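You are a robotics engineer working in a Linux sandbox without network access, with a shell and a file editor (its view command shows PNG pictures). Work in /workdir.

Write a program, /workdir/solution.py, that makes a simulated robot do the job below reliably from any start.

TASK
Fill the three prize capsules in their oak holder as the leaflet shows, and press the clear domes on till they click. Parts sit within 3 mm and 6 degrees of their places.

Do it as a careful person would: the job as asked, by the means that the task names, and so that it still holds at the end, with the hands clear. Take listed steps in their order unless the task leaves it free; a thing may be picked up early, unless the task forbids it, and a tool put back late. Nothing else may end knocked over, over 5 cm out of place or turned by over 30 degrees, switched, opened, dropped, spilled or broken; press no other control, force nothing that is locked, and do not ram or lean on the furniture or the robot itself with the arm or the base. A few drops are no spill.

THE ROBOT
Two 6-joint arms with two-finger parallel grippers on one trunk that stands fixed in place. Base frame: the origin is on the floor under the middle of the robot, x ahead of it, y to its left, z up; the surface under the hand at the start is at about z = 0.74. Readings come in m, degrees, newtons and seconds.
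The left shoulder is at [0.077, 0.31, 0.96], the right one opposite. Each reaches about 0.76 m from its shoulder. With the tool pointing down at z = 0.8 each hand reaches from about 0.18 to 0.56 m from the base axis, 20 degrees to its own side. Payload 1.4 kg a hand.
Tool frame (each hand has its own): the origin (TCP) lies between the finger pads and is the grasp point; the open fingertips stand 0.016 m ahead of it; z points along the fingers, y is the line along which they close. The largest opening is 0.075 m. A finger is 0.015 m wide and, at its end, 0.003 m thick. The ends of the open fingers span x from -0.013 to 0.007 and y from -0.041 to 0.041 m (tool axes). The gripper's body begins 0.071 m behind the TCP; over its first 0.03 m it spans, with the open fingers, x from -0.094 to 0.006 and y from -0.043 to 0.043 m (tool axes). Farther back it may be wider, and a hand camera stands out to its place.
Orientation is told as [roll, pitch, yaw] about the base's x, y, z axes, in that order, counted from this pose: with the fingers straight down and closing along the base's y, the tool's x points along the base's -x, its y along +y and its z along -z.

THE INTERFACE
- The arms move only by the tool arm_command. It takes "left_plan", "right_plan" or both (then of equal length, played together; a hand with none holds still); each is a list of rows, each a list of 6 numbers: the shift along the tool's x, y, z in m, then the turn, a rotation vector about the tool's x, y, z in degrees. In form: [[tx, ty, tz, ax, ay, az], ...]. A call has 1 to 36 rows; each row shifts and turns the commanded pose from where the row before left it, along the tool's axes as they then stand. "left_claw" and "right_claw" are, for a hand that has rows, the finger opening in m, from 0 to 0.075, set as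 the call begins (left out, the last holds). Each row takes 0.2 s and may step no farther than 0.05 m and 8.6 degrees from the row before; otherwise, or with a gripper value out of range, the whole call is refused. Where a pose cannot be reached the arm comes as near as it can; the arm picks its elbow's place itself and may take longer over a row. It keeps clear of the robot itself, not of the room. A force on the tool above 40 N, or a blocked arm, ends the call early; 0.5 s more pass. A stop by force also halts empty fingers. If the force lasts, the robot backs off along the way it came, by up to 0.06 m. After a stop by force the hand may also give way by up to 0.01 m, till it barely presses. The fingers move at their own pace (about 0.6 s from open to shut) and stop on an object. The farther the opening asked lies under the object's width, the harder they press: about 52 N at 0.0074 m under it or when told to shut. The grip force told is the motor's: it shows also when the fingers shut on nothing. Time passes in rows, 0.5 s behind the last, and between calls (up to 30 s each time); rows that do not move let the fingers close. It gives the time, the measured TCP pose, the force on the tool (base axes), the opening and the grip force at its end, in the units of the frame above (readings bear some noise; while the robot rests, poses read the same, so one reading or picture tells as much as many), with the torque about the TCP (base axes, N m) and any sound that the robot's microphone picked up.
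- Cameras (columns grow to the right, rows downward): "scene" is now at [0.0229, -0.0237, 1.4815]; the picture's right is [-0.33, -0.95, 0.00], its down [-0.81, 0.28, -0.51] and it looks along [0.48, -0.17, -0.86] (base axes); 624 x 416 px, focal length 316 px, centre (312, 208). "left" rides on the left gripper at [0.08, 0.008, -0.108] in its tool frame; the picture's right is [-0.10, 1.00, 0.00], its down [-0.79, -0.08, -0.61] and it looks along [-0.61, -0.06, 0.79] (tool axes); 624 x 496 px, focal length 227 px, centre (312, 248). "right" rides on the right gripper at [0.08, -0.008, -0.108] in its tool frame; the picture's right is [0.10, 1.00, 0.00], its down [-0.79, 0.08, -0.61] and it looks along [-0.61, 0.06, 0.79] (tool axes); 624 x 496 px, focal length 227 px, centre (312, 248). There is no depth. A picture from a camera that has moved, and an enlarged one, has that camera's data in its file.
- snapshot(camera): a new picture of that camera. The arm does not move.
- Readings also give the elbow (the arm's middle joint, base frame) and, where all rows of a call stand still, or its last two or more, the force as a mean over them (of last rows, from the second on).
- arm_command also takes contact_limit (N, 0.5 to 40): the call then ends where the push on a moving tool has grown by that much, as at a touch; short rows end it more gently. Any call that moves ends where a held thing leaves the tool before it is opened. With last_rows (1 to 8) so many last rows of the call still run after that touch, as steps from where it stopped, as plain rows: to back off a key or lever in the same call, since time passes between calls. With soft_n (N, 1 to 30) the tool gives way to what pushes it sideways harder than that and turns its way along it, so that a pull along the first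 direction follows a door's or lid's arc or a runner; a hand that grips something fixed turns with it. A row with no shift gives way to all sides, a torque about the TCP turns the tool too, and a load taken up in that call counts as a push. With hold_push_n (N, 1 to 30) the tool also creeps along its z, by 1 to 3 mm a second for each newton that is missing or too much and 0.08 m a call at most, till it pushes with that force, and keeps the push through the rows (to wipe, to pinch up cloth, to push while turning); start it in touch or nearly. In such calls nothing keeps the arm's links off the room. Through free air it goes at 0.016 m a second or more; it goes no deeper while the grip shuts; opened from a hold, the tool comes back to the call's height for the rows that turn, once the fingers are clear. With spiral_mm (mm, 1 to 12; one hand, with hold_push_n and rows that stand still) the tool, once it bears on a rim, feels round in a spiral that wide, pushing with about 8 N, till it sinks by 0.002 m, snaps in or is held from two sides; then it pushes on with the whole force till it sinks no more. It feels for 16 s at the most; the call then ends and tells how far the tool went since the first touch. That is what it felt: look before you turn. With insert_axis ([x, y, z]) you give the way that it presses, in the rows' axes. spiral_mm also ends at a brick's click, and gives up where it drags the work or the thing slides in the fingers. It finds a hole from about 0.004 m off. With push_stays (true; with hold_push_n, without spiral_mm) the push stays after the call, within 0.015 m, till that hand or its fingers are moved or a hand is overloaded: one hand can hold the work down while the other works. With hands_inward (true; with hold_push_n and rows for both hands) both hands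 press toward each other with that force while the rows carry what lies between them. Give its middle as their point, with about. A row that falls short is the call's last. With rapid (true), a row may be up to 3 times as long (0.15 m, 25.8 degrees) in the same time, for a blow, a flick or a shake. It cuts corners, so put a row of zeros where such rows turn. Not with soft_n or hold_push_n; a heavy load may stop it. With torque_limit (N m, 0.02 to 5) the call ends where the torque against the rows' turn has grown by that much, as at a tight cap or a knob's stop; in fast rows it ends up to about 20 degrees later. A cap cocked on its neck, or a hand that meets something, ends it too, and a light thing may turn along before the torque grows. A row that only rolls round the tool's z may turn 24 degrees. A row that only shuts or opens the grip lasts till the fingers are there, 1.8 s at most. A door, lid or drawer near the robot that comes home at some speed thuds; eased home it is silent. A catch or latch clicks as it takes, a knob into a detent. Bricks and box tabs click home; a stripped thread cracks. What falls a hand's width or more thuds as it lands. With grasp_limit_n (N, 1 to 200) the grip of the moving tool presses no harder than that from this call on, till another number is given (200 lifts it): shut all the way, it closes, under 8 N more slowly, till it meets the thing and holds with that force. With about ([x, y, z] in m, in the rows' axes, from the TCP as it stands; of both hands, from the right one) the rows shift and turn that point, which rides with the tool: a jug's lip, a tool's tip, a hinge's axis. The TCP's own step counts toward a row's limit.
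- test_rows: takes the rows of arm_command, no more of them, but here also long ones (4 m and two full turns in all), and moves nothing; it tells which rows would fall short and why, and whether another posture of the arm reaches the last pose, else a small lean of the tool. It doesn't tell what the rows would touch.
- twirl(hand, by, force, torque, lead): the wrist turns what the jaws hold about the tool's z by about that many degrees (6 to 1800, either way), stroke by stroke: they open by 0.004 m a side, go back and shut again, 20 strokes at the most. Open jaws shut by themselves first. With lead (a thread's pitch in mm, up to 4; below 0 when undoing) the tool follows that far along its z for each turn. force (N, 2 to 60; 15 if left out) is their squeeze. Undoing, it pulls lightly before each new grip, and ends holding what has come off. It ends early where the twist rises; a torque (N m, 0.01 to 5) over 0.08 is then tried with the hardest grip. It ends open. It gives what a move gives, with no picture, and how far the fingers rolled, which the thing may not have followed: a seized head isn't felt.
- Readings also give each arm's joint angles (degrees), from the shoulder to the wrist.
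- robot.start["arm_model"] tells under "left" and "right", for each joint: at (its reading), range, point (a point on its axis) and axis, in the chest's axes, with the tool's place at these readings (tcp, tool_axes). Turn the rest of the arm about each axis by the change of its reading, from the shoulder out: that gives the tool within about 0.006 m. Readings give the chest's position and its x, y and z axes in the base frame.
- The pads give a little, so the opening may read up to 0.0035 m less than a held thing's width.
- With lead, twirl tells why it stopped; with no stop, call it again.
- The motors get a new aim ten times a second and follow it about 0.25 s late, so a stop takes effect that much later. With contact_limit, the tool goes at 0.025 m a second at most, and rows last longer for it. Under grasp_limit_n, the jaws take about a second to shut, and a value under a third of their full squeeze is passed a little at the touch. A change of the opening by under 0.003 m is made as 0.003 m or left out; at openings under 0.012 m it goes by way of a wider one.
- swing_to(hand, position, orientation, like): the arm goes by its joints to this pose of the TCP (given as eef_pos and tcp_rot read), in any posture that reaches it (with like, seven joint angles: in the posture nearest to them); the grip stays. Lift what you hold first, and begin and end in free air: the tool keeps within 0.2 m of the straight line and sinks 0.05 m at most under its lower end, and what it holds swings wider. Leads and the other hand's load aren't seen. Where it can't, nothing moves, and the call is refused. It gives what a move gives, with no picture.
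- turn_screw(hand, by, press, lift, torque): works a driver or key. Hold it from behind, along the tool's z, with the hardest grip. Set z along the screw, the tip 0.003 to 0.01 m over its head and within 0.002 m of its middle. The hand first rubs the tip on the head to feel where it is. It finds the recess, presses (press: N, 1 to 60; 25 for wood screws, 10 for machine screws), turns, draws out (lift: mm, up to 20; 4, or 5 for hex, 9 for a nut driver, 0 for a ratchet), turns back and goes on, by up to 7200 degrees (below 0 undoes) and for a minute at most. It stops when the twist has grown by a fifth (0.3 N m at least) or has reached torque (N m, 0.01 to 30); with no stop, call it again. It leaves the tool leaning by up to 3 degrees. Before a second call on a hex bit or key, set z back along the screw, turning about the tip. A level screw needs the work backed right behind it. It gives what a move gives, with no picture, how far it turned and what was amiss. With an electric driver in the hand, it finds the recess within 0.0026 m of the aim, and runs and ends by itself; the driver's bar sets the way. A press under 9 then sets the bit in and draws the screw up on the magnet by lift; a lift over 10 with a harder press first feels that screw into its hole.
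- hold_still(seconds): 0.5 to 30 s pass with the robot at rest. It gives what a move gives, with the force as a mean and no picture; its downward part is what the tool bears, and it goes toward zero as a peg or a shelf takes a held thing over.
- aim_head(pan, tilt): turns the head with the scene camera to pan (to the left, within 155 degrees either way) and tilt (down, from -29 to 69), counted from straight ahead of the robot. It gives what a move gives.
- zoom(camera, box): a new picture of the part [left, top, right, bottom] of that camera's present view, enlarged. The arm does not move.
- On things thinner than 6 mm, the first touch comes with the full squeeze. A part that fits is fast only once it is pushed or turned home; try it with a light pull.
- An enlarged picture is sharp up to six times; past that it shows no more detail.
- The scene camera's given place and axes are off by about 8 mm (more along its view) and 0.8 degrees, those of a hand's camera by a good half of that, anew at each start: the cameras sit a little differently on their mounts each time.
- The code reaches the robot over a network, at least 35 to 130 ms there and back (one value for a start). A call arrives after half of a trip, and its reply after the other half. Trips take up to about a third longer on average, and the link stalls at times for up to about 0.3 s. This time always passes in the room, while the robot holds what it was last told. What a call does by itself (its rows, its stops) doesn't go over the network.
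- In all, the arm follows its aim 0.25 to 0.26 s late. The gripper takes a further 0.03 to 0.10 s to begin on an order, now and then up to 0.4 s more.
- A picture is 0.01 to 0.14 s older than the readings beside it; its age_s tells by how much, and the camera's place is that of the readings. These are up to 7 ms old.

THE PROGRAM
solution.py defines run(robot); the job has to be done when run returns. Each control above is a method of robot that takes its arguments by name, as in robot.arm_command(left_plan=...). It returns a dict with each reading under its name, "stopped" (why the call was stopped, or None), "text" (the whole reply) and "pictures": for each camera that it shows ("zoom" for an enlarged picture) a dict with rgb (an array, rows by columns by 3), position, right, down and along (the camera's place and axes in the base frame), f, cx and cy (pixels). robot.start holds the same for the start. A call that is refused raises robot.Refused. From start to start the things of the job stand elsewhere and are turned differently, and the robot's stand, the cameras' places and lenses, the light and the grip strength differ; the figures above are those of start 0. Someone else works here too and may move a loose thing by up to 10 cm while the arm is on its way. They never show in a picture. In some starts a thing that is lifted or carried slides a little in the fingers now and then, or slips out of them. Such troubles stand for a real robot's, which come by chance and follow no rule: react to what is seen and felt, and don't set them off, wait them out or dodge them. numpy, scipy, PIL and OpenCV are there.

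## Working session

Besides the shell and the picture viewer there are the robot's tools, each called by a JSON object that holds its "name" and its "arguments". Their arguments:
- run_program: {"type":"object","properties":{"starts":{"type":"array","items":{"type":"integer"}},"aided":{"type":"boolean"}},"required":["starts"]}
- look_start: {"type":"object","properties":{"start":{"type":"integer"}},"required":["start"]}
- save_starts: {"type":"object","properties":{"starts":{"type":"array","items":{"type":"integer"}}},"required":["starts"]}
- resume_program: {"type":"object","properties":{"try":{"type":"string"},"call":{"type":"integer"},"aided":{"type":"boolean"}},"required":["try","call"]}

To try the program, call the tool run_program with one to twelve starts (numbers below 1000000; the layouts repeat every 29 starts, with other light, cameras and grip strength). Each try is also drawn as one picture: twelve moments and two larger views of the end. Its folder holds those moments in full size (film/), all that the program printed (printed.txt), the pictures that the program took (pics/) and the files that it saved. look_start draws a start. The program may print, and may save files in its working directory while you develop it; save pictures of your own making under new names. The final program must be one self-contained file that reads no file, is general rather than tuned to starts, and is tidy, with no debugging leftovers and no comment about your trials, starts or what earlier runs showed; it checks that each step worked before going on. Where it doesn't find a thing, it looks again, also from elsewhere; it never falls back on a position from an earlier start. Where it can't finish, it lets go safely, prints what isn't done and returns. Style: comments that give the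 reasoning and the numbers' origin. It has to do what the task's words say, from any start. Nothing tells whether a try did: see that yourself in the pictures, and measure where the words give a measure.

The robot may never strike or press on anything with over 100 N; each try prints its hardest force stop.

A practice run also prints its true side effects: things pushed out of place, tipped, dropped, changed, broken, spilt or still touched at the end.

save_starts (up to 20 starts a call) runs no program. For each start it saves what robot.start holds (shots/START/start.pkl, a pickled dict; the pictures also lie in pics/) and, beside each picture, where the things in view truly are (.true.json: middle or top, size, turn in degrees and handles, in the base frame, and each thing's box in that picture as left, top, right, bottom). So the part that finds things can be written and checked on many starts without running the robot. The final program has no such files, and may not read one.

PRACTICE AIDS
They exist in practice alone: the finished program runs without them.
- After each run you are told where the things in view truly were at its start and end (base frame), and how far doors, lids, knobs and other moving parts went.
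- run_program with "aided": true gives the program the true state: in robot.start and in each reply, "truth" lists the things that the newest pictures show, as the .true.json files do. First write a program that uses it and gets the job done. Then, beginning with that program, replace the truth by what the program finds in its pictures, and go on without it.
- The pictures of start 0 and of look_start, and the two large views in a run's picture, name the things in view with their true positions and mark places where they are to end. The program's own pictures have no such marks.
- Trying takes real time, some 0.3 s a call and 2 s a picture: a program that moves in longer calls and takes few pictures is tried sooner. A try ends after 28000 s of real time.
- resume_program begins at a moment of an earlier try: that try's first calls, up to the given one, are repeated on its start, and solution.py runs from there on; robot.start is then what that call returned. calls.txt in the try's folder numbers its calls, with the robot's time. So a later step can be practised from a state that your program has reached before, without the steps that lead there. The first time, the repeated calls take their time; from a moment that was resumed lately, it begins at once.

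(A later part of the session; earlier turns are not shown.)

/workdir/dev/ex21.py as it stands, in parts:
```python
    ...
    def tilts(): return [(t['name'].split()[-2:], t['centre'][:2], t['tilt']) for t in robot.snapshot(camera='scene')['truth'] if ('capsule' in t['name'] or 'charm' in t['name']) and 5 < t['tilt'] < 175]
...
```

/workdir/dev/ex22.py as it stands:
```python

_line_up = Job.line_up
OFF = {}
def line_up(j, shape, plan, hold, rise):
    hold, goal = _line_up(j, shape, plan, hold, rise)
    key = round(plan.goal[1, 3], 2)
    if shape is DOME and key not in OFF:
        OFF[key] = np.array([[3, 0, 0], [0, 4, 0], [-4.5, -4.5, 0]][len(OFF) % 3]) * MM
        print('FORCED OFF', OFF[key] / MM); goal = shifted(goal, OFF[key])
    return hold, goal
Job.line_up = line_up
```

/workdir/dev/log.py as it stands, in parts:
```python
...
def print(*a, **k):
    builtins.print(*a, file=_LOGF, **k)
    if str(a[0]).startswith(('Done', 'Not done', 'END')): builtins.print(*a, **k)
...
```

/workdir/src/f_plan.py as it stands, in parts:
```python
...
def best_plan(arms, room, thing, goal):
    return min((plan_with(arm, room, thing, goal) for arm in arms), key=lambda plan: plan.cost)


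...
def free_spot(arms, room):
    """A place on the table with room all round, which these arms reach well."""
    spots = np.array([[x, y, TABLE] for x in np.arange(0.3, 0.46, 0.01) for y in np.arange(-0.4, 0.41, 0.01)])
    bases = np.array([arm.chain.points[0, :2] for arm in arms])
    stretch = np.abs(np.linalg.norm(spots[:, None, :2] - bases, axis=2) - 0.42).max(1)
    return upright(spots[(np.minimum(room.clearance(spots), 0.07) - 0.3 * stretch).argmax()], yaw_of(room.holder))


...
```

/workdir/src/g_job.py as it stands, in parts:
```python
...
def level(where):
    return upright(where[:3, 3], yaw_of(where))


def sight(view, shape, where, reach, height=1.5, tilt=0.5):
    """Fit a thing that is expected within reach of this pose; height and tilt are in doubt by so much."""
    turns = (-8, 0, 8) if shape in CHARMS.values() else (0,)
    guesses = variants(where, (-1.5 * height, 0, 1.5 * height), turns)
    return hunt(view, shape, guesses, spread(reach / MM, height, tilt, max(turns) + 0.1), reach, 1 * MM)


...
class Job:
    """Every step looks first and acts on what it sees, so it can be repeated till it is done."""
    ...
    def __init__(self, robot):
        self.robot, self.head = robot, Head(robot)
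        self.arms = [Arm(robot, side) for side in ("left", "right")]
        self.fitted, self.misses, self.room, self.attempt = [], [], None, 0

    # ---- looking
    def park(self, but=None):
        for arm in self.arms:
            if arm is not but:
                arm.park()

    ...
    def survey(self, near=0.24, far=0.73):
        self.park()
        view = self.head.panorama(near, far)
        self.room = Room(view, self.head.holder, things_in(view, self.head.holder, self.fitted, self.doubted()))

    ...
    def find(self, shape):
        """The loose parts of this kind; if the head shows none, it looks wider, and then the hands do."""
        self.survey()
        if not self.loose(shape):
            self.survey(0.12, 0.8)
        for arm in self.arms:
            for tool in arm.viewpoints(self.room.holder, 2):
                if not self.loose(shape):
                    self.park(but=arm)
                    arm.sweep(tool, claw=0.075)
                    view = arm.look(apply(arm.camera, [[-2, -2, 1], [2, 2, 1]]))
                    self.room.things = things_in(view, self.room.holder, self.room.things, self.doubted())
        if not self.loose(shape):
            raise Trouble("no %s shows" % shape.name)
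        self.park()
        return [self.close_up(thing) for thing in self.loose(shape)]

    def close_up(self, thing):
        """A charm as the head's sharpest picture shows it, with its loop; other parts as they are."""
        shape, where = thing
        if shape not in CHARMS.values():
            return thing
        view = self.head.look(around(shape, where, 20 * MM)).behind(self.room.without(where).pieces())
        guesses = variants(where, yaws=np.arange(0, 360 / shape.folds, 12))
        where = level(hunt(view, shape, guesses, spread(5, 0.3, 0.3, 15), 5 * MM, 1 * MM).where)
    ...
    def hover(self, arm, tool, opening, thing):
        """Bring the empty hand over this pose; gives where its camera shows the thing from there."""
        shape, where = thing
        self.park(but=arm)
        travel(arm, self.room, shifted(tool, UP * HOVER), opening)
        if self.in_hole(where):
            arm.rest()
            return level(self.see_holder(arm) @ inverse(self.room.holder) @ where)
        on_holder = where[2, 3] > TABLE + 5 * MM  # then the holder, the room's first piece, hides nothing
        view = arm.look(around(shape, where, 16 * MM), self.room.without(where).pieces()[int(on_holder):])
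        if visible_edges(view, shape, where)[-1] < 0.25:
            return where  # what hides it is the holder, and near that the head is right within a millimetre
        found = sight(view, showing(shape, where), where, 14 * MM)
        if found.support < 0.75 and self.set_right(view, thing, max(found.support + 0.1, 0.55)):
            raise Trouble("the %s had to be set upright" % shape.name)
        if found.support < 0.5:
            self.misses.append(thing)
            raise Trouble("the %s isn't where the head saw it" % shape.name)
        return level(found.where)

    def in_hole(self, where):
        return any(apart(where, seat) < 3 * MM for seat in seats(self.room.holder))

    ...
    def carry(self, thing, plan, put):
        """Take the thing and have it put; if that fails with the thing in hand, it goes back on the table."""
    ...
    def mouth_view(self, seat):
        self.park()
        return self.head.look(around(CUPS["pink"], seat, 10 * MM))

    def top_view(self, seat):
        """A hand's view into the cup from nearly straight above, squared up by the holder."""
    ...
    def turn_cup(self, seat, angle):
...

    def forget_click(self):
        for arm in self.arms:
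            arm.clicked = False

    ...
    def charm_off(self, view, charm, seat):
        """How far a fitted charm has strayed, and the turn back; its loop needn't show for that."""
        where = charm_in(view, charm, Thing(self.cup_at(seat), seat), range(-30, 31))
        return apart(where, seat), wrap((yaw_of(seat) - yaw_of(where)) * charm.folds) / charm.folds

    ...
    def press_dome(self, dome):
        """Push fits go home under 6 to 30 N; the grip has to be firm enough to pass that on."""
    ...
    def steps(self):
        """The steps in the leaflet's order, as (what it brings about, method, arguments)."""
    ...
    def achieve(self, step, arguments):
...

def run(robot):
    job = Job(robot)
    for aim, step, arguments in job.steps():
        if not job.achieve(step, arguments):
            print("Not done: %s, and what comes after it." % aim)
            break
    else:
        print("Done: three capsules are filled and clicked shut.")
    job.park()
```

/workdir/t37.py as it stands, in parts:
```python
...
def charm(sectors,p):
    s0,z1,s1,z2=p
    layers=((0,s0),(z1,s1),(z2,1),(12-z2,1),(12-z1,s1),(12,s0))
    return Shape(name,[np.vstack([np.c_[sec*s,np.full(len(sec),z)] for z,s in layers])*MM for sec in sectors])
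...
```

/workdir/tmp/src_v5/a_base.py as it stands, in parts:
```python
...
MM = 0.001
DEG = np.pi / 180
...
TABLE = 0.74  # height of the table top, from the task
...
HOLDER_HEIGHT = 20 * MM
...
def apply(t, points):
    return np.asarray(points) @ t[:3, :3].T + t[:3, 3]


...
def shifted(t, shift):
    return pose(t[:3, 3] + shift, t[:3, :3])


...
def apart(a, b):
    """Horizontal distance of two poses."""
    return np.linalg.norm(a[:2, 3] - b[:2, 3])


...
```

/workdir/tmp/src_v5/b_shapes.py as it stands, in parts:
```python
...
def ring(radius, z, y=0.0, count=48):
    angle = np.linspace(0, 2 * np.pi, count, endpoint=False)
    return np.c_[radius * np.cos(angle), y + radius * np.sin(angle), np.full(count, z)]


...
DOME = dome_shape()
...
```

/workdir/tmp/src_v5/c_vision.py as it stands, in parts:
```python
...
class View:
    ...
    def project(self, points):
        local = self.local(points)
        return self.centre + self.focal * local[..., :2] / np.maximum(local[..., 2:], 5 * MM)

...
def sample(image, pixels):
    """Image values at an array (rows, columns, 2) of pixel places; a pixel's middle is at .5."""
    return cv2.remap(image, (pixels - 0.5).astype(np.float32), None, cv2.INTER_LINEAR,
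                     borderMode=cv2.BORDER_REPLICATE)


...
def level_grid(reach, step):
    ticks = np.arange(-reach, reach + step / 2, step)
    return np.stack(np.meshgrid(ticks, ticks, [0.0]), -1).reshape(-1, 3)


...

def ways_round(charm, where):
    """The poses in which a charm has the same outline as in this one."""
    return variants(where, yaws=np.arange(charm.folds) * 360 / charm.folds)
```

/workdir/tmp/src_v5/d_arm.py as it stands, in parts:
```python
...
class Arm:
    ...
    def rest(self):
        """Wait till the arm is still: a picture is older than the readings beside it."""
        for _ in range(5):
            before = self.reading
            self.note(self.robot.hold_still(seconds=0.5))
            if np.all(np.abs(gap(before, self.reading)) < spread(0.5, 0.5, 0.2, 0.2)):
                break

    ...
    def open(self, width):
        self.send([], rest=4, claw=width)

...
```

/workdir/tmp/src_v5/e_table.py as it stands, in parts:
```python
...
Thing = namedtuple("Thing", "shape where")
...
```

View /workdir/tmp/m.png

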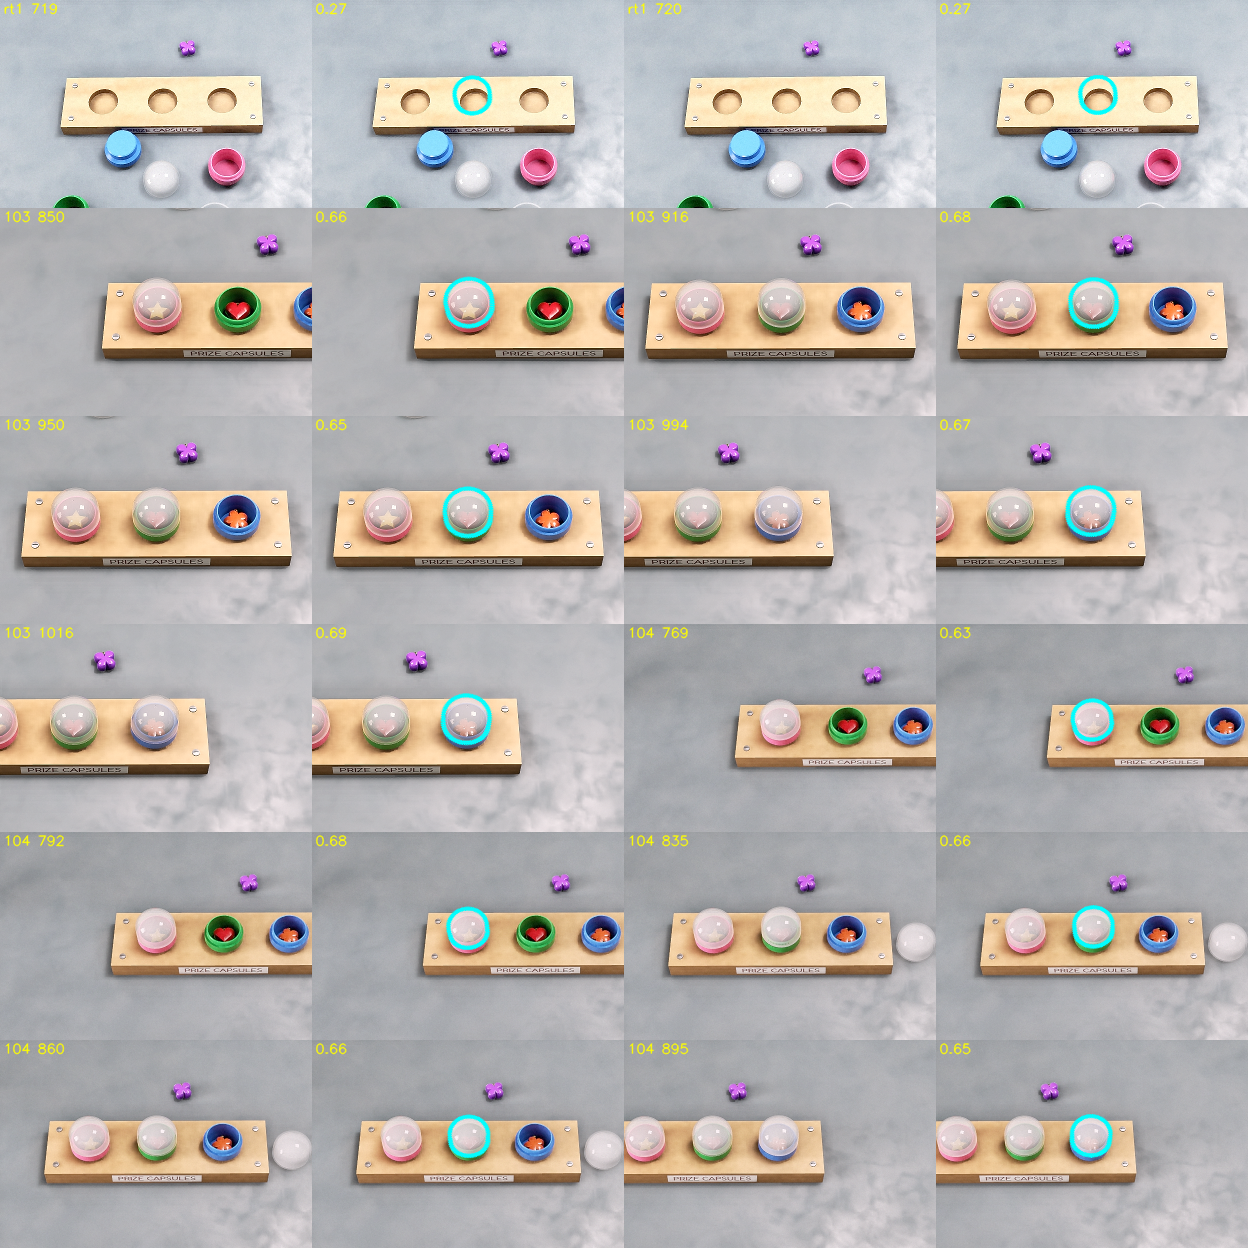

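```bash
cd /workdir && cat src/d_arm.py
```

```text
# ---------------------------------------------------------------- arms

JOINTS = [0, 1, 3, 4, 5, 6]  # the third of the seven readings belongs to no joint


class Chain:
    """An arm's kinematics as robot.start gives them; works on many poses at once."""

    def __init__(self, model, chest):
        self.zero, self.limits = np.radians(model["at"])[JOINTS], np.radians(model["range"])[JOINTS]
        self.points = np.array(model["point"])[JOINTS] + chest
        self.axes = np.array(model["axis"])[JOINTS]
        self.axes /= np.linalg.norm(self.axes, axis=1)[:, None]
        axes = Rotation.from_matrix(np.transpose(model["tool_axes"])).as_matrix()
        self.tool = pose(np.array(model["tcp"]) + chest, axes)
        self.twists = np.zeros((6, 4, 4))
        for twist, axis, point in zip(self.twists, self.axes, self.points):
            twist[:3, :3], twist[:3, 3] = np.cross(np.eye(3), axis), np.cross(point, axis)

    def forward(self, joints):
        """Tool poses (n, 4, 4) and their Jacobians (n, 6, 6)."""
        frames = np.tile(np.eye(4), (len(joints), 1, 1))
        axes, points = np.zeros((2, len(joints), 6, 3))
        for j, twist in enumerate(self.twists):
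            axes[:, j] = frames[:, :3, :3] @ self.axes[j]
            points[:, j] = frames[:, :3, :3] @ self.points[j] + frames[:, :3, 3]
            angle = (joints[:, j] - self.zero[j])[:, None, None]
            frames = frames @ (np.eye(4) + np.sin(angle) * twist + (1 - np.cos(angle)) * (twist @ twist))
        tools = frames @ self.tool
        levers = np.cross(axes, tools[:, None, :3, 3] - points)
        return tools, np.concatenate([levers, axes], 2).transpose(0, 2, 1)

    def solve(self, targets, joints=None):
        """Joint angles for the poses (near these, else elbow up), and which poses they do reach."""
        if joints is None:
            azimuth = self.azimuth(targets)
            joints = np.tile(np.radians([0, 30, 90, 40, 90, 0]), (len(targets), 1))
            joints[:, 0], joints[:, 5] = -azimuth, wrap(heading_of(targets) - azimuth)
        for _ in range(25):
            tools, jacobians = self.forward(joints)
            turns = turn_of(targets[:, :3, :3] @ tools[:, :3, :3].transpose(0, 2, 1))
            miss = np.c_[targets[:, :3, 3] - tools[:, :3, 3], turns]
            if np.abs(miss).max() < 1e-5:
                break
            across = jacobians.transpose(0, 2, 1)
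            step = np.linalg.solve(across @ jacobians + 2e-5 * np.eye(6), across @ miss[..., None])[..., 0]
            joints = joints + step / np.maximum(1, np.abs(step).max(1, keepdims=True) / 0.4)
        return joints, np.abs(miss).max(1) < 0.3 * MM

    def azimuth(self, poses):
        return np.arctan2(poses[..., 1, 3] - self.points[0, 1], poses[..., 0, 3] - self.points[0, 0])


def heading_of(tools):
    """Where the hand faces: 0 when it closes along y with its camera on the robot's side."""
    return np.arctan2(-tools[..., 0, 1], tools[..., 1, 1])


def hand_axes(heading, lean):
    """The tool's axes with the fingertips leaning forward, away from the camera's side."""
    return turn(UP * heading) @ turn([0, -lean, 0]) @ POINTING_DOWN


class Arm:
    """One arm with its camera. All poses that go in and out are true ones, as far as known.

    errors holds what the readings miss: the base's pose (6), each joint's offset (6), each
    joint's give under the hand's weight (6) and the camera's pose on the hand (6).
    """

    # What the task leads one to expect of these errors.
    EXPECTED = np.r_[spread(12, 6, 0.5, 1.5), np.full(6, 2 * DEG), np.full(6, 2 * DEG),
                     spread(5, 5, 0.5, 0.5)]
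    # N m per radian: a joint's torque over its lag behind the command, as the readings give them.
    STIFFNESS = np.array([80, 80, 80, 10, 10, 10])

    def __init__(self, robot, side):
        self.robot, self.side = robot, side
        self.chain = Chain(robot.start["arm_model"][side], np.array(robot.start["chest position"]))
        picture = robot.start["pictures"][side]
        self.lens = picture["f"], np.array([picture["cx"], picture["cy"]])
        self.mount = inverse(tool_pose(robot.start, side)) @ given_camera(picture)
        self.errors, self.sightings, self.gains = np.zeros(24), [], np.ones(3)
        self.parked = self.shut = self.clicked = False
        self.blocked = []  # poses that it didn't get down to
        self.note(robot.start)

    def note(self, reply):
        self.reply = reply
        self.clicked |= any(line.startswith("heard") and ("snap" in line or "click" in line)
                            for line in reply.get("text", "").splitlines())
        self.reading, self.width = tool_pose(reply, self.side), reply[self.side + "_grip_width"]
        coarse = np.radians(reply[self.side + "_joint angles"])[None, JOINTS]
        self.joints = self.chain.solve(self.reading[None], coarse)[0][0]  # the pose has more digits
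        return reply

    # ---- the error model

    def bent(self, joints, errors):
        """What is to be added to the joints' readings; a Jacobian's z row is the weight's lever."""
        return errors[6:12] + errors[12:18] * self.chain.forward(joints)[1][:, 2]

    def base(self, errors):
        foot = pose(self.chain.points[0])
        return nudged(foot, errors[:6]) @ inverse(foot)

    def tools_at(self, joints, errors):
        return self.base(errors) @ self.chain.forward(joints + self.bent(joints, errors))[0]

    def joints_for(self, tools, near=None):
        """The readings at which the tool truly has these poses, and which can be had."""
        true, reached = self.chain.solve(inverse(self.base(self.errors)) @ tools, near)
        return true - self.bent(true - self.bent(true, self.errors), self.errors), reached

    def ease(self, tools):
        """For each pose, how far the joints stay from their stops (below 0: out of reach)."""
        joints, reached = self.joints_for(tools)
        room = np.minimum(joints - self.chain.limits[:, 0], self.chain.limits[:, 1] - joints)
        room[:, 2] = (room[:, 2] - 14 * DEG) / 2  # a nearly straight arm can't be steered along its length
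        return np.where(reached, room.min(1), -1.0)

    @property
    def tool(self):
        return self.tools_at(self.joints[None], self.errors)[0]

    @property
    def force(self):
        return np.array(self.reply.get(self.side + "_mean force", self.reply[self.side + "_force"]))

    @property
    def holding(self):
        return self.shut and self.width > 8 * MM

    @property
    def eye(self):
        """The camera's pose on the hand."""
        return nudged(self.mount, self.errors[18:])

    @property
    def camera(self):
        return self.tool @ self.eye

    def learn(self, view, found, true_place, on_hand=False):
        """Refit the errors, now that a thing of known place (on_hand: in tool axes) was seen."""
        # Backlash, which the model leaves out, is some 0.7 mm and 0.15 degrees at the holder.
        slack = spread(0.1, 0.1, 0.3, 0.3) if on_hand else spread(0.7, 0.7, 0.15, 0.15)
        unseen = spread(100, 100, 30, 30)  # a few straight edges leave some of the pose open
        doubt = np.linalg.inv(found.information + np.diag(unseen ** -2.0)) + np.diag(slack ** 2)
        weights = np.linalg.inv(np.linalg.cholesky(doubt))
        self.sightings.append((self.joints, inverse(view.camera) @ found.where, true_place, weights, on_hand))
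        joints, seen, places, weights, on_hand = map(np.array, zip(*self.sightings))

        def misses(scaled):
            errors = scaled * self.EXPECTED
            tools = np.where(on_hand[:, None, None], np.eye(4), self.tools_at(joints, errors))
            poses = tools @ nudged(self.mount, errors[18:]) @ seen
            turns = turn_of(poses[:, :3, :3] @ places[:, :3, :3].transpose(0, 2, 1))
            miss = np.c_[poses[:, :3, 3] - places[:, :3, 3], turns]
            return np.r_[(weights @ miss[..., None]).ravel(), scaled]

        best = least_squares(misses, self.errors / self.EXPECTED, loss="soft_l1", f_scale=3, xtol=1e-4)
        self.errors = best.x * self.EXPECTED

    # ---- pictures

    def rest(self):
        """Wait till the arm is still: a picture is older than the readings beside it."""
        for _ in range(5):
            before = self.reading
            self.note(self.robot.hold_still(seconds=0.5))
            if np.all(np.abs(gap(before, self.reading)) < spread(0.5, 0.5, 0.2, 0.2)):
                break

    def picture(self, points, still=False):
        """A picture, enlarged to just hold these points; that also exposes it for them."""
        if not still:
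            self.rest()
        return enlarged(self.robot, self.side, self.camera, *self.lens, points)

    def look(self, points, blockers=(), still=False):
        return self.view(self.picture(points, still), blockers)

    def view(self, picture, blockers=()):
        hand = [apply(self.tool, piece) for piece in hand_pieces(self.width)]
        return View(picture, self.camera, self.gains).behind(hand + list(blockers))

    # ---- moves

    def send(self, poses, rest=3, claw=None, **options):
        """Command the steps between these poses (as read).

        The arm creeps on for 0.5 s, hence the still rows; over them the force reads as a mean.
        """
        steps = [inverse(before) @ after for before, after in zip(poses, poses[1:])]
        rows = [[*map(float, step[:3, 3]), *map(float, np.degrees(turn_of(step[:3, :3])))] for step in steps]
        rows += [[0] * 6] * rest
        if claw is not None:
            options[self.side + "_claw"], self.shut = float(min(claw, 0.075)), claw == 0
        self.parked = False
        for first in range(0, len(rows), 36):
            reply = self.note(self.robot.arm_command(**{self.side + "_plan": rows[first:first + 36]}, **options))
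            if reply["stopped"]:
                raise Trouble("the %s arm was stopped: %s" % (self.side, reply["stopped"]))

    def open(self, width):
        self.send([], rest=4, claw=width)

    def close(self, force):
        """Touch softly first: a hard first touch jolts the part, and throws about what lies in it."""
        for limit in (4, force):
            self.send([], rest=7, claw=0, grasp_limit_n=limit)  # under a limit the jaws take a second

    def route(self, start, end, pace):
        """Poses, one for each row, that take the joints gently from start to end, by pace a row at most."""
        tools = self.chain.forward(np.linspace(start, end, 11))[0]
        steps = np.array([gap(before, after) for before, after in zip(tools, tools[1:])])
        rows = len(steps) * np.max(np.linalg.norm(steps.reshape(-1, 2, 3), axis=2) / [pace, 7 * DEG])
        share = np.linspace(0, 1, int(1.5 * rows) + 2)[:, None]  # midway it is half again as fast
        return list(self.chain.forward(start + (end - start) * share ** 2 * (3 - 2 * share))[0])

    def reach(self, tool, near=None):
        joints, reached = self.joints_for(tool[None], near)
        if not reached[0]:
            raise Trouble("the %s arm doesn't reach" % self.side)
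        return joints

    def sweep(self, tool, pace=35 * MM, **options):
        """To the pose by the joints' shortest way, which keeps them all in range."""
        self.send(self.route(self.joints, self.reach(tool)[0], pace), **options)

    def line(self, tool, pace=15 * MM):
        """Straight to the pose, by pace a row at most; slower where the joints have far to turn."""
        joints = self.reach(tool, self.joints[None])
        way = gap(self.reading, self.chain.forward(joints)[0][0])
        length = max(np.linalg.norm(way[:3]), 0.3 * np.abs(joints - self.joints).max())  # 0.3 m: a link
        count = int(max(length / pace, np.linalg.norm(way[3:]) / (5 * DEG))) + 1
        self.send([nudged(self.reading, way * k / count) for k in range(count + 1)])

    def settle(self, tool, across=1 * MM, height=1.5 * MM):
        """Bring the tool to within so much of the pose; gives False if something is in its way.

        Friction leaves it short of its aim, so what is left is commanded again. Turning back in
        height takes 7 mm of command; twice as much without effect means a touch, of some 4 N.
        A stretched arm is stiffer, so there the force tells of it first.
        """
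        lag = np.zeros(3)
        for k in range(20):
            before = self.tool
            miss = gap(before, tool)
            if np.hypot(*miss[:2]) < across * (1 + k / 20) and abs(miss[2]) < height * (1 + k / 20):
                break
            miss[2] *= abs(miss[2]) > height / 2
            self.line(nudged(before, 0.85 * miss), pace=4 * MM)
            lag += 0.85 * miss[:3] - gap(before, self.tool)[:3]
            if np.linalg.norm(lag) > 15 * MM or (self.force[2] > 4 and np.linalg.norm(self.force) > 9):
                self.line(shifted(self.tool, -0.7 * lag))
                return False
        return True

    def wind(self, step, pace=8 * MM):
        """Move the joints' aims by this step."""
        self.send(self.route(self.joints, self.joints + step, pace))

    def nod(self, rise):
        """Raise the tool with the shoulder alone.

        Along a straight line the elbow breaks loose first and drags the tool sideways.
        """
        self.wind(np.eye(6)[1] * rise / self.chain.forward(self.joints[None])[1][0, 2, 1])

    def bear(self, force, lever=(0, 0, 0)):
        """Push straight down, at this offset from the TCP; gives the joints' step that it took.

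        The joints are springs. A command straight down would push outward too, with half the
        force, so each joint is wound up by just the torque that the straight push asks of it.
        """
        bent = self.bent(self.joints[None], self.errors)[0]
        read, true = self.chain.forward(np.array([self.joints, self.joints + bent]))[1]
        felt = -np.r_[self.force, self.reply[self.side + "_wrist_torque"]]
        wanted = np.r_[-UP * force, np.cross(lever, -UP * force)]
        step = 0.85 * (true.T @ wanted - read.T @ felt) / self.STIFFNESS
        self.wind(step)
        return step

    def rub(self, way):
        """From just above a thing, press on it with some 2 N, slide it that way and leave it."""
        self.nod(-5 * MM)
        for _ in range(3):
            if self.force[2] < 1.3:
                self.bear(2)
        end = self.tool[:3, 3] + way * (1 + 1.2 * MM / np.linalg.norm(way))  # backlash swallows about so much
        for _ in range(12):
            miss = (end - self.tool[:3, 3]) * [1, 1, 0]
            if np.linalg.norm(miss) < 0.4 * MM or miss @ way < 0:
                break
            self.line(shifted(self.tool, 0.85 * miss), pace=2 * MM)
        self.bear(0.5)  # a wrist left wound up would drag the thing back as the load comes off
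        touching = self.tool[2, 3]
        for _ in range(4):
            if self.tool[2, 3] < touching + 2 * MM:
                self.nod(10 * MM)
        self.line(shifted(self.tool, UP * HOVER))

    def stir(self, way):
        """From the top of a thing, circle a little lower round a point that way off, to tip it over."""
        middle = shifted(self.tool, way - UP * 4 * MM)
        for step in ring(7 * MM, 0, count=6):
            self.line(shifted(middle, step), pace=2 * MM)
        self.line(shifted(middle, UP * HOVER))

    def press(self, point, forces):
        """Push straight down on a point of the held thing with each force in turn, till it clicks."""
        lever, wound = point - self.tool[:3, 3], np.zeros(6)
        try:
            for force in forces:
                if not self.clicked:
                    wound += self.bear(force, lever)
        except Trouble:  # the jolt of the click may stop the arm, which then backs off by itself
            return
        self.wind(-0.9 * wound, 15 * MM)  # the rest has gone into the click; undoing that too would lift the cup

    # ---- calibration

    def viewpoints(self, holder, count):
        """Poses as unlike as may be, from which the whole holder shows above the fingertips."""
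        draws = np.random.default_rng(0).uniform([-0.12, -0.1, 0.12, -50 * DEG, 0],
                                                 [0.05, 0.1, 0.2, 50 * DEG, 35 * DEG], (1500, 5))
        tools = np.array([pose(holder[:3, 3] + draw[:3], hand_axes(self.chain.azimuth(holder) + draw[3], draw[4]))
                          for draw in draws])
        local = np.array([apply(inverse(tool @ self.mount) @ holder, HOLDER.points) for tool in tools])
        slant = local[..., :2] / local[..., 2:]  # tangents; the picture ends at 1.37 and 1.09
        tools = tools[np.all((slant > [-1.25, -0.95]) & (slant < [1.25, -0.15]), (1, 2))]
        tools = tools[self.ease(tools) > 12 * DEG]
        joints = self.joints_for(tools)[0] * [2, 2, 1, 1, 1, 0.6]  # the inner joints move the hand most
        chosen = [np.linalg.norm(joints - joints.mean(0), axis=1).argmin()]
        while len(chosen) < count:
            chosen.append(np.linalg.norm(joints[:, None] - joints[chosen], axis=2).min(1).argmax())
        return tools[chosen]

    def see_fingers(self):
        """Learn how the camera sits on the hand; gives whether the fingertips were made out."""
        tips = Shape("fingertips", [finger(side, self.width)[0] for side in (1, -1)], cut=0)
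        view = View(self.picture(around(tips, self.tool, 12 * MM)), self.mount)
        guesses = variants(np.eye(4), range(-18, 19, 3))  # four times what the camera is usually off
        found = hunt(view, tips, guesses, spread(6, 6, 0.5, 0.5), 18 * MM, 1 * MM)
        if found.support > 0.75:
            self.learn(view, found, np.eye(4), on_hand=True)
        return found.support > 0.75

    def calibrate(self, room):
        fingers, views, holder = False, 0, room.holder
        things = [piece for thing in room.things for piece in placed(*thing)]
        for tool in self.viewpoints(holder, 12):
            if self.ease(tool[None])[0] < 5 * DEG:  # what was learnt meanwhile may have put it out of reach
                continue
            self.sweep(tool, claw=0.075)
            fingers = fingers or self.see_fingers()
            # At first the holder may be 6 degrees and some centimetres from where it is expected.
            doubt, step = (10 * MM, 2 * MM) if views else (40 * MM, 4 * MM)
            picture = self.picture(around(HOLDER, holder, doubt))
            guesses = variants(holder, (-5, 0, 5)) if views else variants(holder, range(-32, 33, 8), range(-6, 7, 3))
            view = self.view(picture, things if views else ())
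            found = hunt(view, HOLDER, guesses, spread(30, 30, 6, 6), doubt, step, keep=10)
            if found.support > 0.75:
                if not views:
                    self.gains = white_balance(picture)
                self.learn(view, found, holder)
                views += 1
            if fingers and views >= 5:
                return
        raise Trouble("the %s hand's camera doesn't make out the holder or its fingers" % self.side)

    def tucked(self, tool, height, radius):
        """The pose lifted to that height at least, and drawn in to within that radius of the shoulder."""
        out = tool[:2, 3] - self.chain.points[0, :2]
        return shifted(tool, [*out * min(radius / np.linalg.norm(out) - 1, 0), max(height - tool[2, 3], 0)])

    def park(self):
        """Up and back, then to the robot's side, out of the head camera's way and the other arm's."""
        if not self.parked:
            # The tall things at the table's back begin some 0.57 m from the shoulders.
            above = np.array([self.tucked(self.tool, TABLE + rise, 0.52) for rise in np.arange(0.15, 0.06, -0.02)])
            above = above[self.ease(above) > 0]
            if len(above) and np.abs(above[0] - self.tool).max() > 20 * MM:
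                self.line(above[0], pace=25 * MM)
            self.sweep(pose([0.22, 0.52 if self.side == "left" else -0.52, 1.0], POINTING_DOWN))
            self.parked = True
```

```bash
cd /workdir && python3 - <<'E'
p='src/g_job.py'; s=open(p).read()
old=s[s.index("        self.survey()\n        dome = Thing(DOME, level(sight(self.mouth_view"):s.index("    def forget_click")]
new='''        self.survey()
        seated = apart(sight(self.mouth_view(seat), DOME, goal, 20 * MM, height=0.2).where, goal) < 2.7 * MM
        self.room.things.append(Thing(DOME, goal))
        view = self.top_view(seat)
        off, angle = self.charm_off(view, charm, seat)
        if not any(arm.clicked for arm in self.arms):
            if seated and off < (2.2 + 0.1 * self.attempt) * MM:
                self.press_dome(Thing(DOME, goal))
            else:
                dome = self.room.things[-1] = Thing(DOME, goal if seated else dome_in(view, goal))
                self.carry(dome, best_plan(self.arms, self.room, dome, free_spot(self.arms, self.room)), self.set_down)
        elif abs(angle) > (3 + 0.2 * self.attempt) * DEG:  # the shut capsule can still be turned
            self.turn_cup(seat, angle)
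        else:
            if off > 3 * MM:
                self.faults.append("the click jolted the %s %.1f mm off its place" % (charm.name, off / MM))
            self.forget_click()
            self.fitted.append(Thing(DOME, goal))
            return True
        return False

'''
s=s.replace(old,new)
s=s.replace("        self.fitted, self.misses, self.room, self.attempt = [], [], None, 0\n",
 "        self.fitted, self.misses, self.faults = [], [], []\n        self.room, self.attempt = None, 0\n")
s=s.replace('''        if self.in_hole(where):
            arm.rest()
''','''        if self.in_hole(where) or where[2, 3] > TABLE + HOLDER_HEIGHT + 5 * MM:  # or on a cup
            arm.rest()
''')
old=s[s.index("def run(robot):"):]
new='''def run(robot):
    job = Job(robot)
    for aim, step, arguments in job.steps():
        if not job.achieve(step, arguments):
            job.faults.append(aim + ", and what comes after it")
            break
    print("Not done: %s." % "; ".join(job.faults) if job.faults else "Done: three capsules filled and clicked shut.")
    job.park()
'''
s=s.replace(old,new)
open(p,'w').write(s)
p='src/c_vision.py'; s=open(p).read()
s=s.replace('''def ways_round(charm, where):''','''def dome_in(view, goal):
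    """Where a dome hangs that has missed this goal: from above it is a milky disc, however it tilts."""
    shifts = level_grid(20 * MM, 0.5 * MM)[:, None]
    inner, outer = (sample(view.tone.min(2), view.project(apply(goal, ring(radius, 12 * MM)) + shifts))
                    for radius in (DOME.radius - 1.5 * MM, DOME.radius + 1.5 * MM))
    return shifted(goal, shifts[(inner - outer).mean(1).argmax(), 0])


def ways_round(charm, where):''')
open(p,'w').write(s)
E
sed -n 296,335p src/g_job.py; dev/build.sh dev/log.py dev/ex22.py
```

```text
        second = best_plan(self.arms, others, Thing(thing.shape, first.goal), goal)
        return first, max(first.cost, second.cost)

    def is_wedged(self, thing, plan):
        """Whether it is a charm so near something that no finger fits well between."""
        near = self.room.without(thing.where).clearance(apply(thing.where, UP * 6 * MM))
        return thing.shape in CHARMS.values() and plan.cost > 2 * self.DIRECT and near < 30 * MM

    def move_aside(self, thing, plan):
        """Carry the thing to the plan's free spot; a wedged charm is drawn 25 mm clear instead."""
        if self.is_wedged(thing, plan):
            ways = ring(25 * MM, 0, count=24)
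            paths = apply(thing.where, UP * 6 * MM) + ways * np.linspace(0.2, 1, 5)[:, None, None]
            self.slide(thing, ways[self.room.without(thing.where).clearance(paths).sum(0).argmax()], thing)
        else:
            self.carry(thing, plan, self.set_down)

    def slide(self, charm, way, mark):
        """Slide the charm with the shut fingers' tip; gives False if the tip didn't get down to it.

        Leaning by about 32 degrees, the fingers' wedge has 6 mm of room all round in a cup's mouth.
        mark is a thing that shows on the way down.
        """
        top = apply(charm.where, UP * (charm.shape.height + 2 * MM))
        arm, tool = easiest_pose(self.arms, self.room.without(mark.where), top, TIP, (28, 32, 36), 0)
        seen = self.hover(arm, tool, 0, mark)
        reached = lower(arm, shifted(tool, gap(mark.where, seen)[:3]), 14 * MM, 1 * MM)
        if reached:
            arm.rub(way)
        elif self.in_hole(mark.where):  # it has come down on its edge, and so stands higher
            arm.stir(way)
        return reached

    def deliver(self, things, goal, put):
        """Take one of these things to the goal, or else half way; gives whether it got there."""
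        plans = [best_plan(self.arms, self.room, thing, goal) for thing in things]
        thing, plan = min(zip(things, plans), key=lambda pair: pair[1].cost)
        if plan.cost > self.DIRECT:
            first, cost = self.relay(thing, goal)
            if cost < plan.cost - 1 or self.is_wedged(thing, first):
```

{"name": "run_program", "arguments": {"starts": [111,104], "aided": true}}

```text
start 111: the program ran to its end; ended at 1867 s after 1026 calls; force stops 0; side effects: none; picture: runs/067_start111/film.png
truly, at the start (base frame, m): capsule cup middle [0.505, 0.352, 0.754], turned 139.0 degrees; puffy star charm middle [0.607, 0.18, 0.746], turned -168.0 degrees; capsule cup middle [0.387, 0.04, 0.754], turned 42.0 degrees; puffy heart charm middle [0.527, 0.033, 0.746], turned -132.0 degrees; capsule cup middle [0.316, 0.143, 0.754], turned -69.0 degrees; puffy flower charm middle [0.602, 0.223, 0.746], turned -179.0 degrees; capsule dome middle [0.421, -0.193, 0.754], turned -164.0 degrees; capsule dome middle [0.315, 0.008, 0.754], turned 176.0 degrees; capsule dome middle [0.501, -0.207, 0.754], turned -29.0 degrees; puffy butterfly charm middle [0.551, 0.09, 0.746], turned -78.0 degrees
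truly, at the end (base frame, m): capsule cup middle [0.461, 0.194, 0.765], turned 140.0 degrees; puffy star charm middle [0.461, 0.193, 0.76], turned -90.0 degrees; capsule cup middle [0.46, 0.12, 0.765], turned 56.0 degrees; puffy heart charm middle [0.46, 0.119, 0.76], turned -87.0 degrees; capsule cup middle [0.46, 0.045, 0.765], turned -56.0 degrees; puffy flower charm middle [0.459, 0.046, 0.76], turned -91.0 degrees; capsule dome middle [0.46, 0.045, 0.787], turned -134.0 degrees; capsule dome middle [0.461, 0.194, 0.787], turned -170.0 degrees; capsule dome middle [0.46, 0.12, 0.787], turned 82.0 degrees; gumball bead middle [0.425, 0.545, 0.764], turned -90.0 degrees; gumball bead middle [0.425, 0.595, 0.764], turned -90.0 degrees; bead rest middle [0.425, 0.595, 0.747], turned -90.0 degrees; gumball bead middle [0.425, 0.645, 0.764], turned -90.0 degrees; dispenser tube middle [0.505, 0.495, 0.781], turned -90.0 degrees; dispenser lid middle [0.505, 0.57, 0.746], turned -90.0 degrees; catch cup middle [0.505, 0.645, 0.749], turned -90.0 degrees
Done: three capsules filled and clicked shut.
END calls 1026 t 1867.1 cpu 144

start 104: the program ran to its end; ended at 2402 s after 1278 calls; force stops 0; side effects: none; picture: runs/067_start104/film.png
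truly, at the start (base frame, m): capsule cup middle [0.56, 0.232, 0.754], turned -35.0 degrees; capsule cup middle [0.433, 0.169, 0.754], turned 47.0 degrees; puffy heart charm middle [0.628, 0.11, 0.746], turned 164.0 degrees; capsule cup middle [0.469, 0.297, 0.754], turned -47.0 degrees; puffy flower charm middle [0.563, 0.082, 0.746], turned -107.0 degrees; capsule dome middle [0.439, -0.148, 0.754], turned -76.0 degrees; capsule dome middle [0.513, -0.135, 0.754], turned 109.0 degrees; capsule dome middle [0.617, -0.306, 0.754], turned 154.0 degrees; puffy butterfly charm middle [0.601, -0.01, 0.746], turned -78.0 degrees; dispenser tube middle [0.555, 0.395, 0.781], turned -90.0 degrees; gumball bead middle [0.475, 0.445, 0.764], turned -90.0 degrees; gumball bead middle [0.475, 0.495, 0.764], turned -90.0 degrees; bead rest middle [0.475, 0.495, 0.747], turned -90.0 degrees
truly, at the end (base frame, m): capsule cup middle [0.51, 0.094, 0.765], turned -48.0 degrees; capsule cup middle [0.511, 0.02, 0.765], turned 60.0 degrees; puffy heart charm middle [0.512, 0.019, 0.76], turned -90.0 degrees; capsule cup middle [0.511, -0.055, 0.765], turned -56.0 degrees; puffy flower charm middle [0.509, -0.054, 0.76], turned -90.0 degrees; capsule dome middle [0.51, 0.094, 0.787], turned -50.0 degrees; capsule dome middle [0.511, -0.055, 0.787], turned -16.0 degrees; capsule dome middle [0.511, 0.02, 0.787], turned -176.0 degrees; gumball bead middle [0.475, 0.495, 0.764], turned -90.0 degrees; gumball bead middle [0.475, 0.545, 0.764], turned -90.0 degrees; gumball bead middle [0.475, 0.445, 0.764], turned -90.0 degrees; bead rest middle [0.475, 0.495, 0.747], turned -90.0 degrees; dispenser tube middle [0.555, 0.395, 0.781], turned -90.0 degrees; catch cup middle [0.555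, 0.545, 0.749], turned -90.0 degrees; dispenser lid middle [0.555, 0.47, 0.746], turned -90.0 degrees
Done: three capsules filled and clicked shut.
END calls 1278 t 2401.9 cpu 193
```

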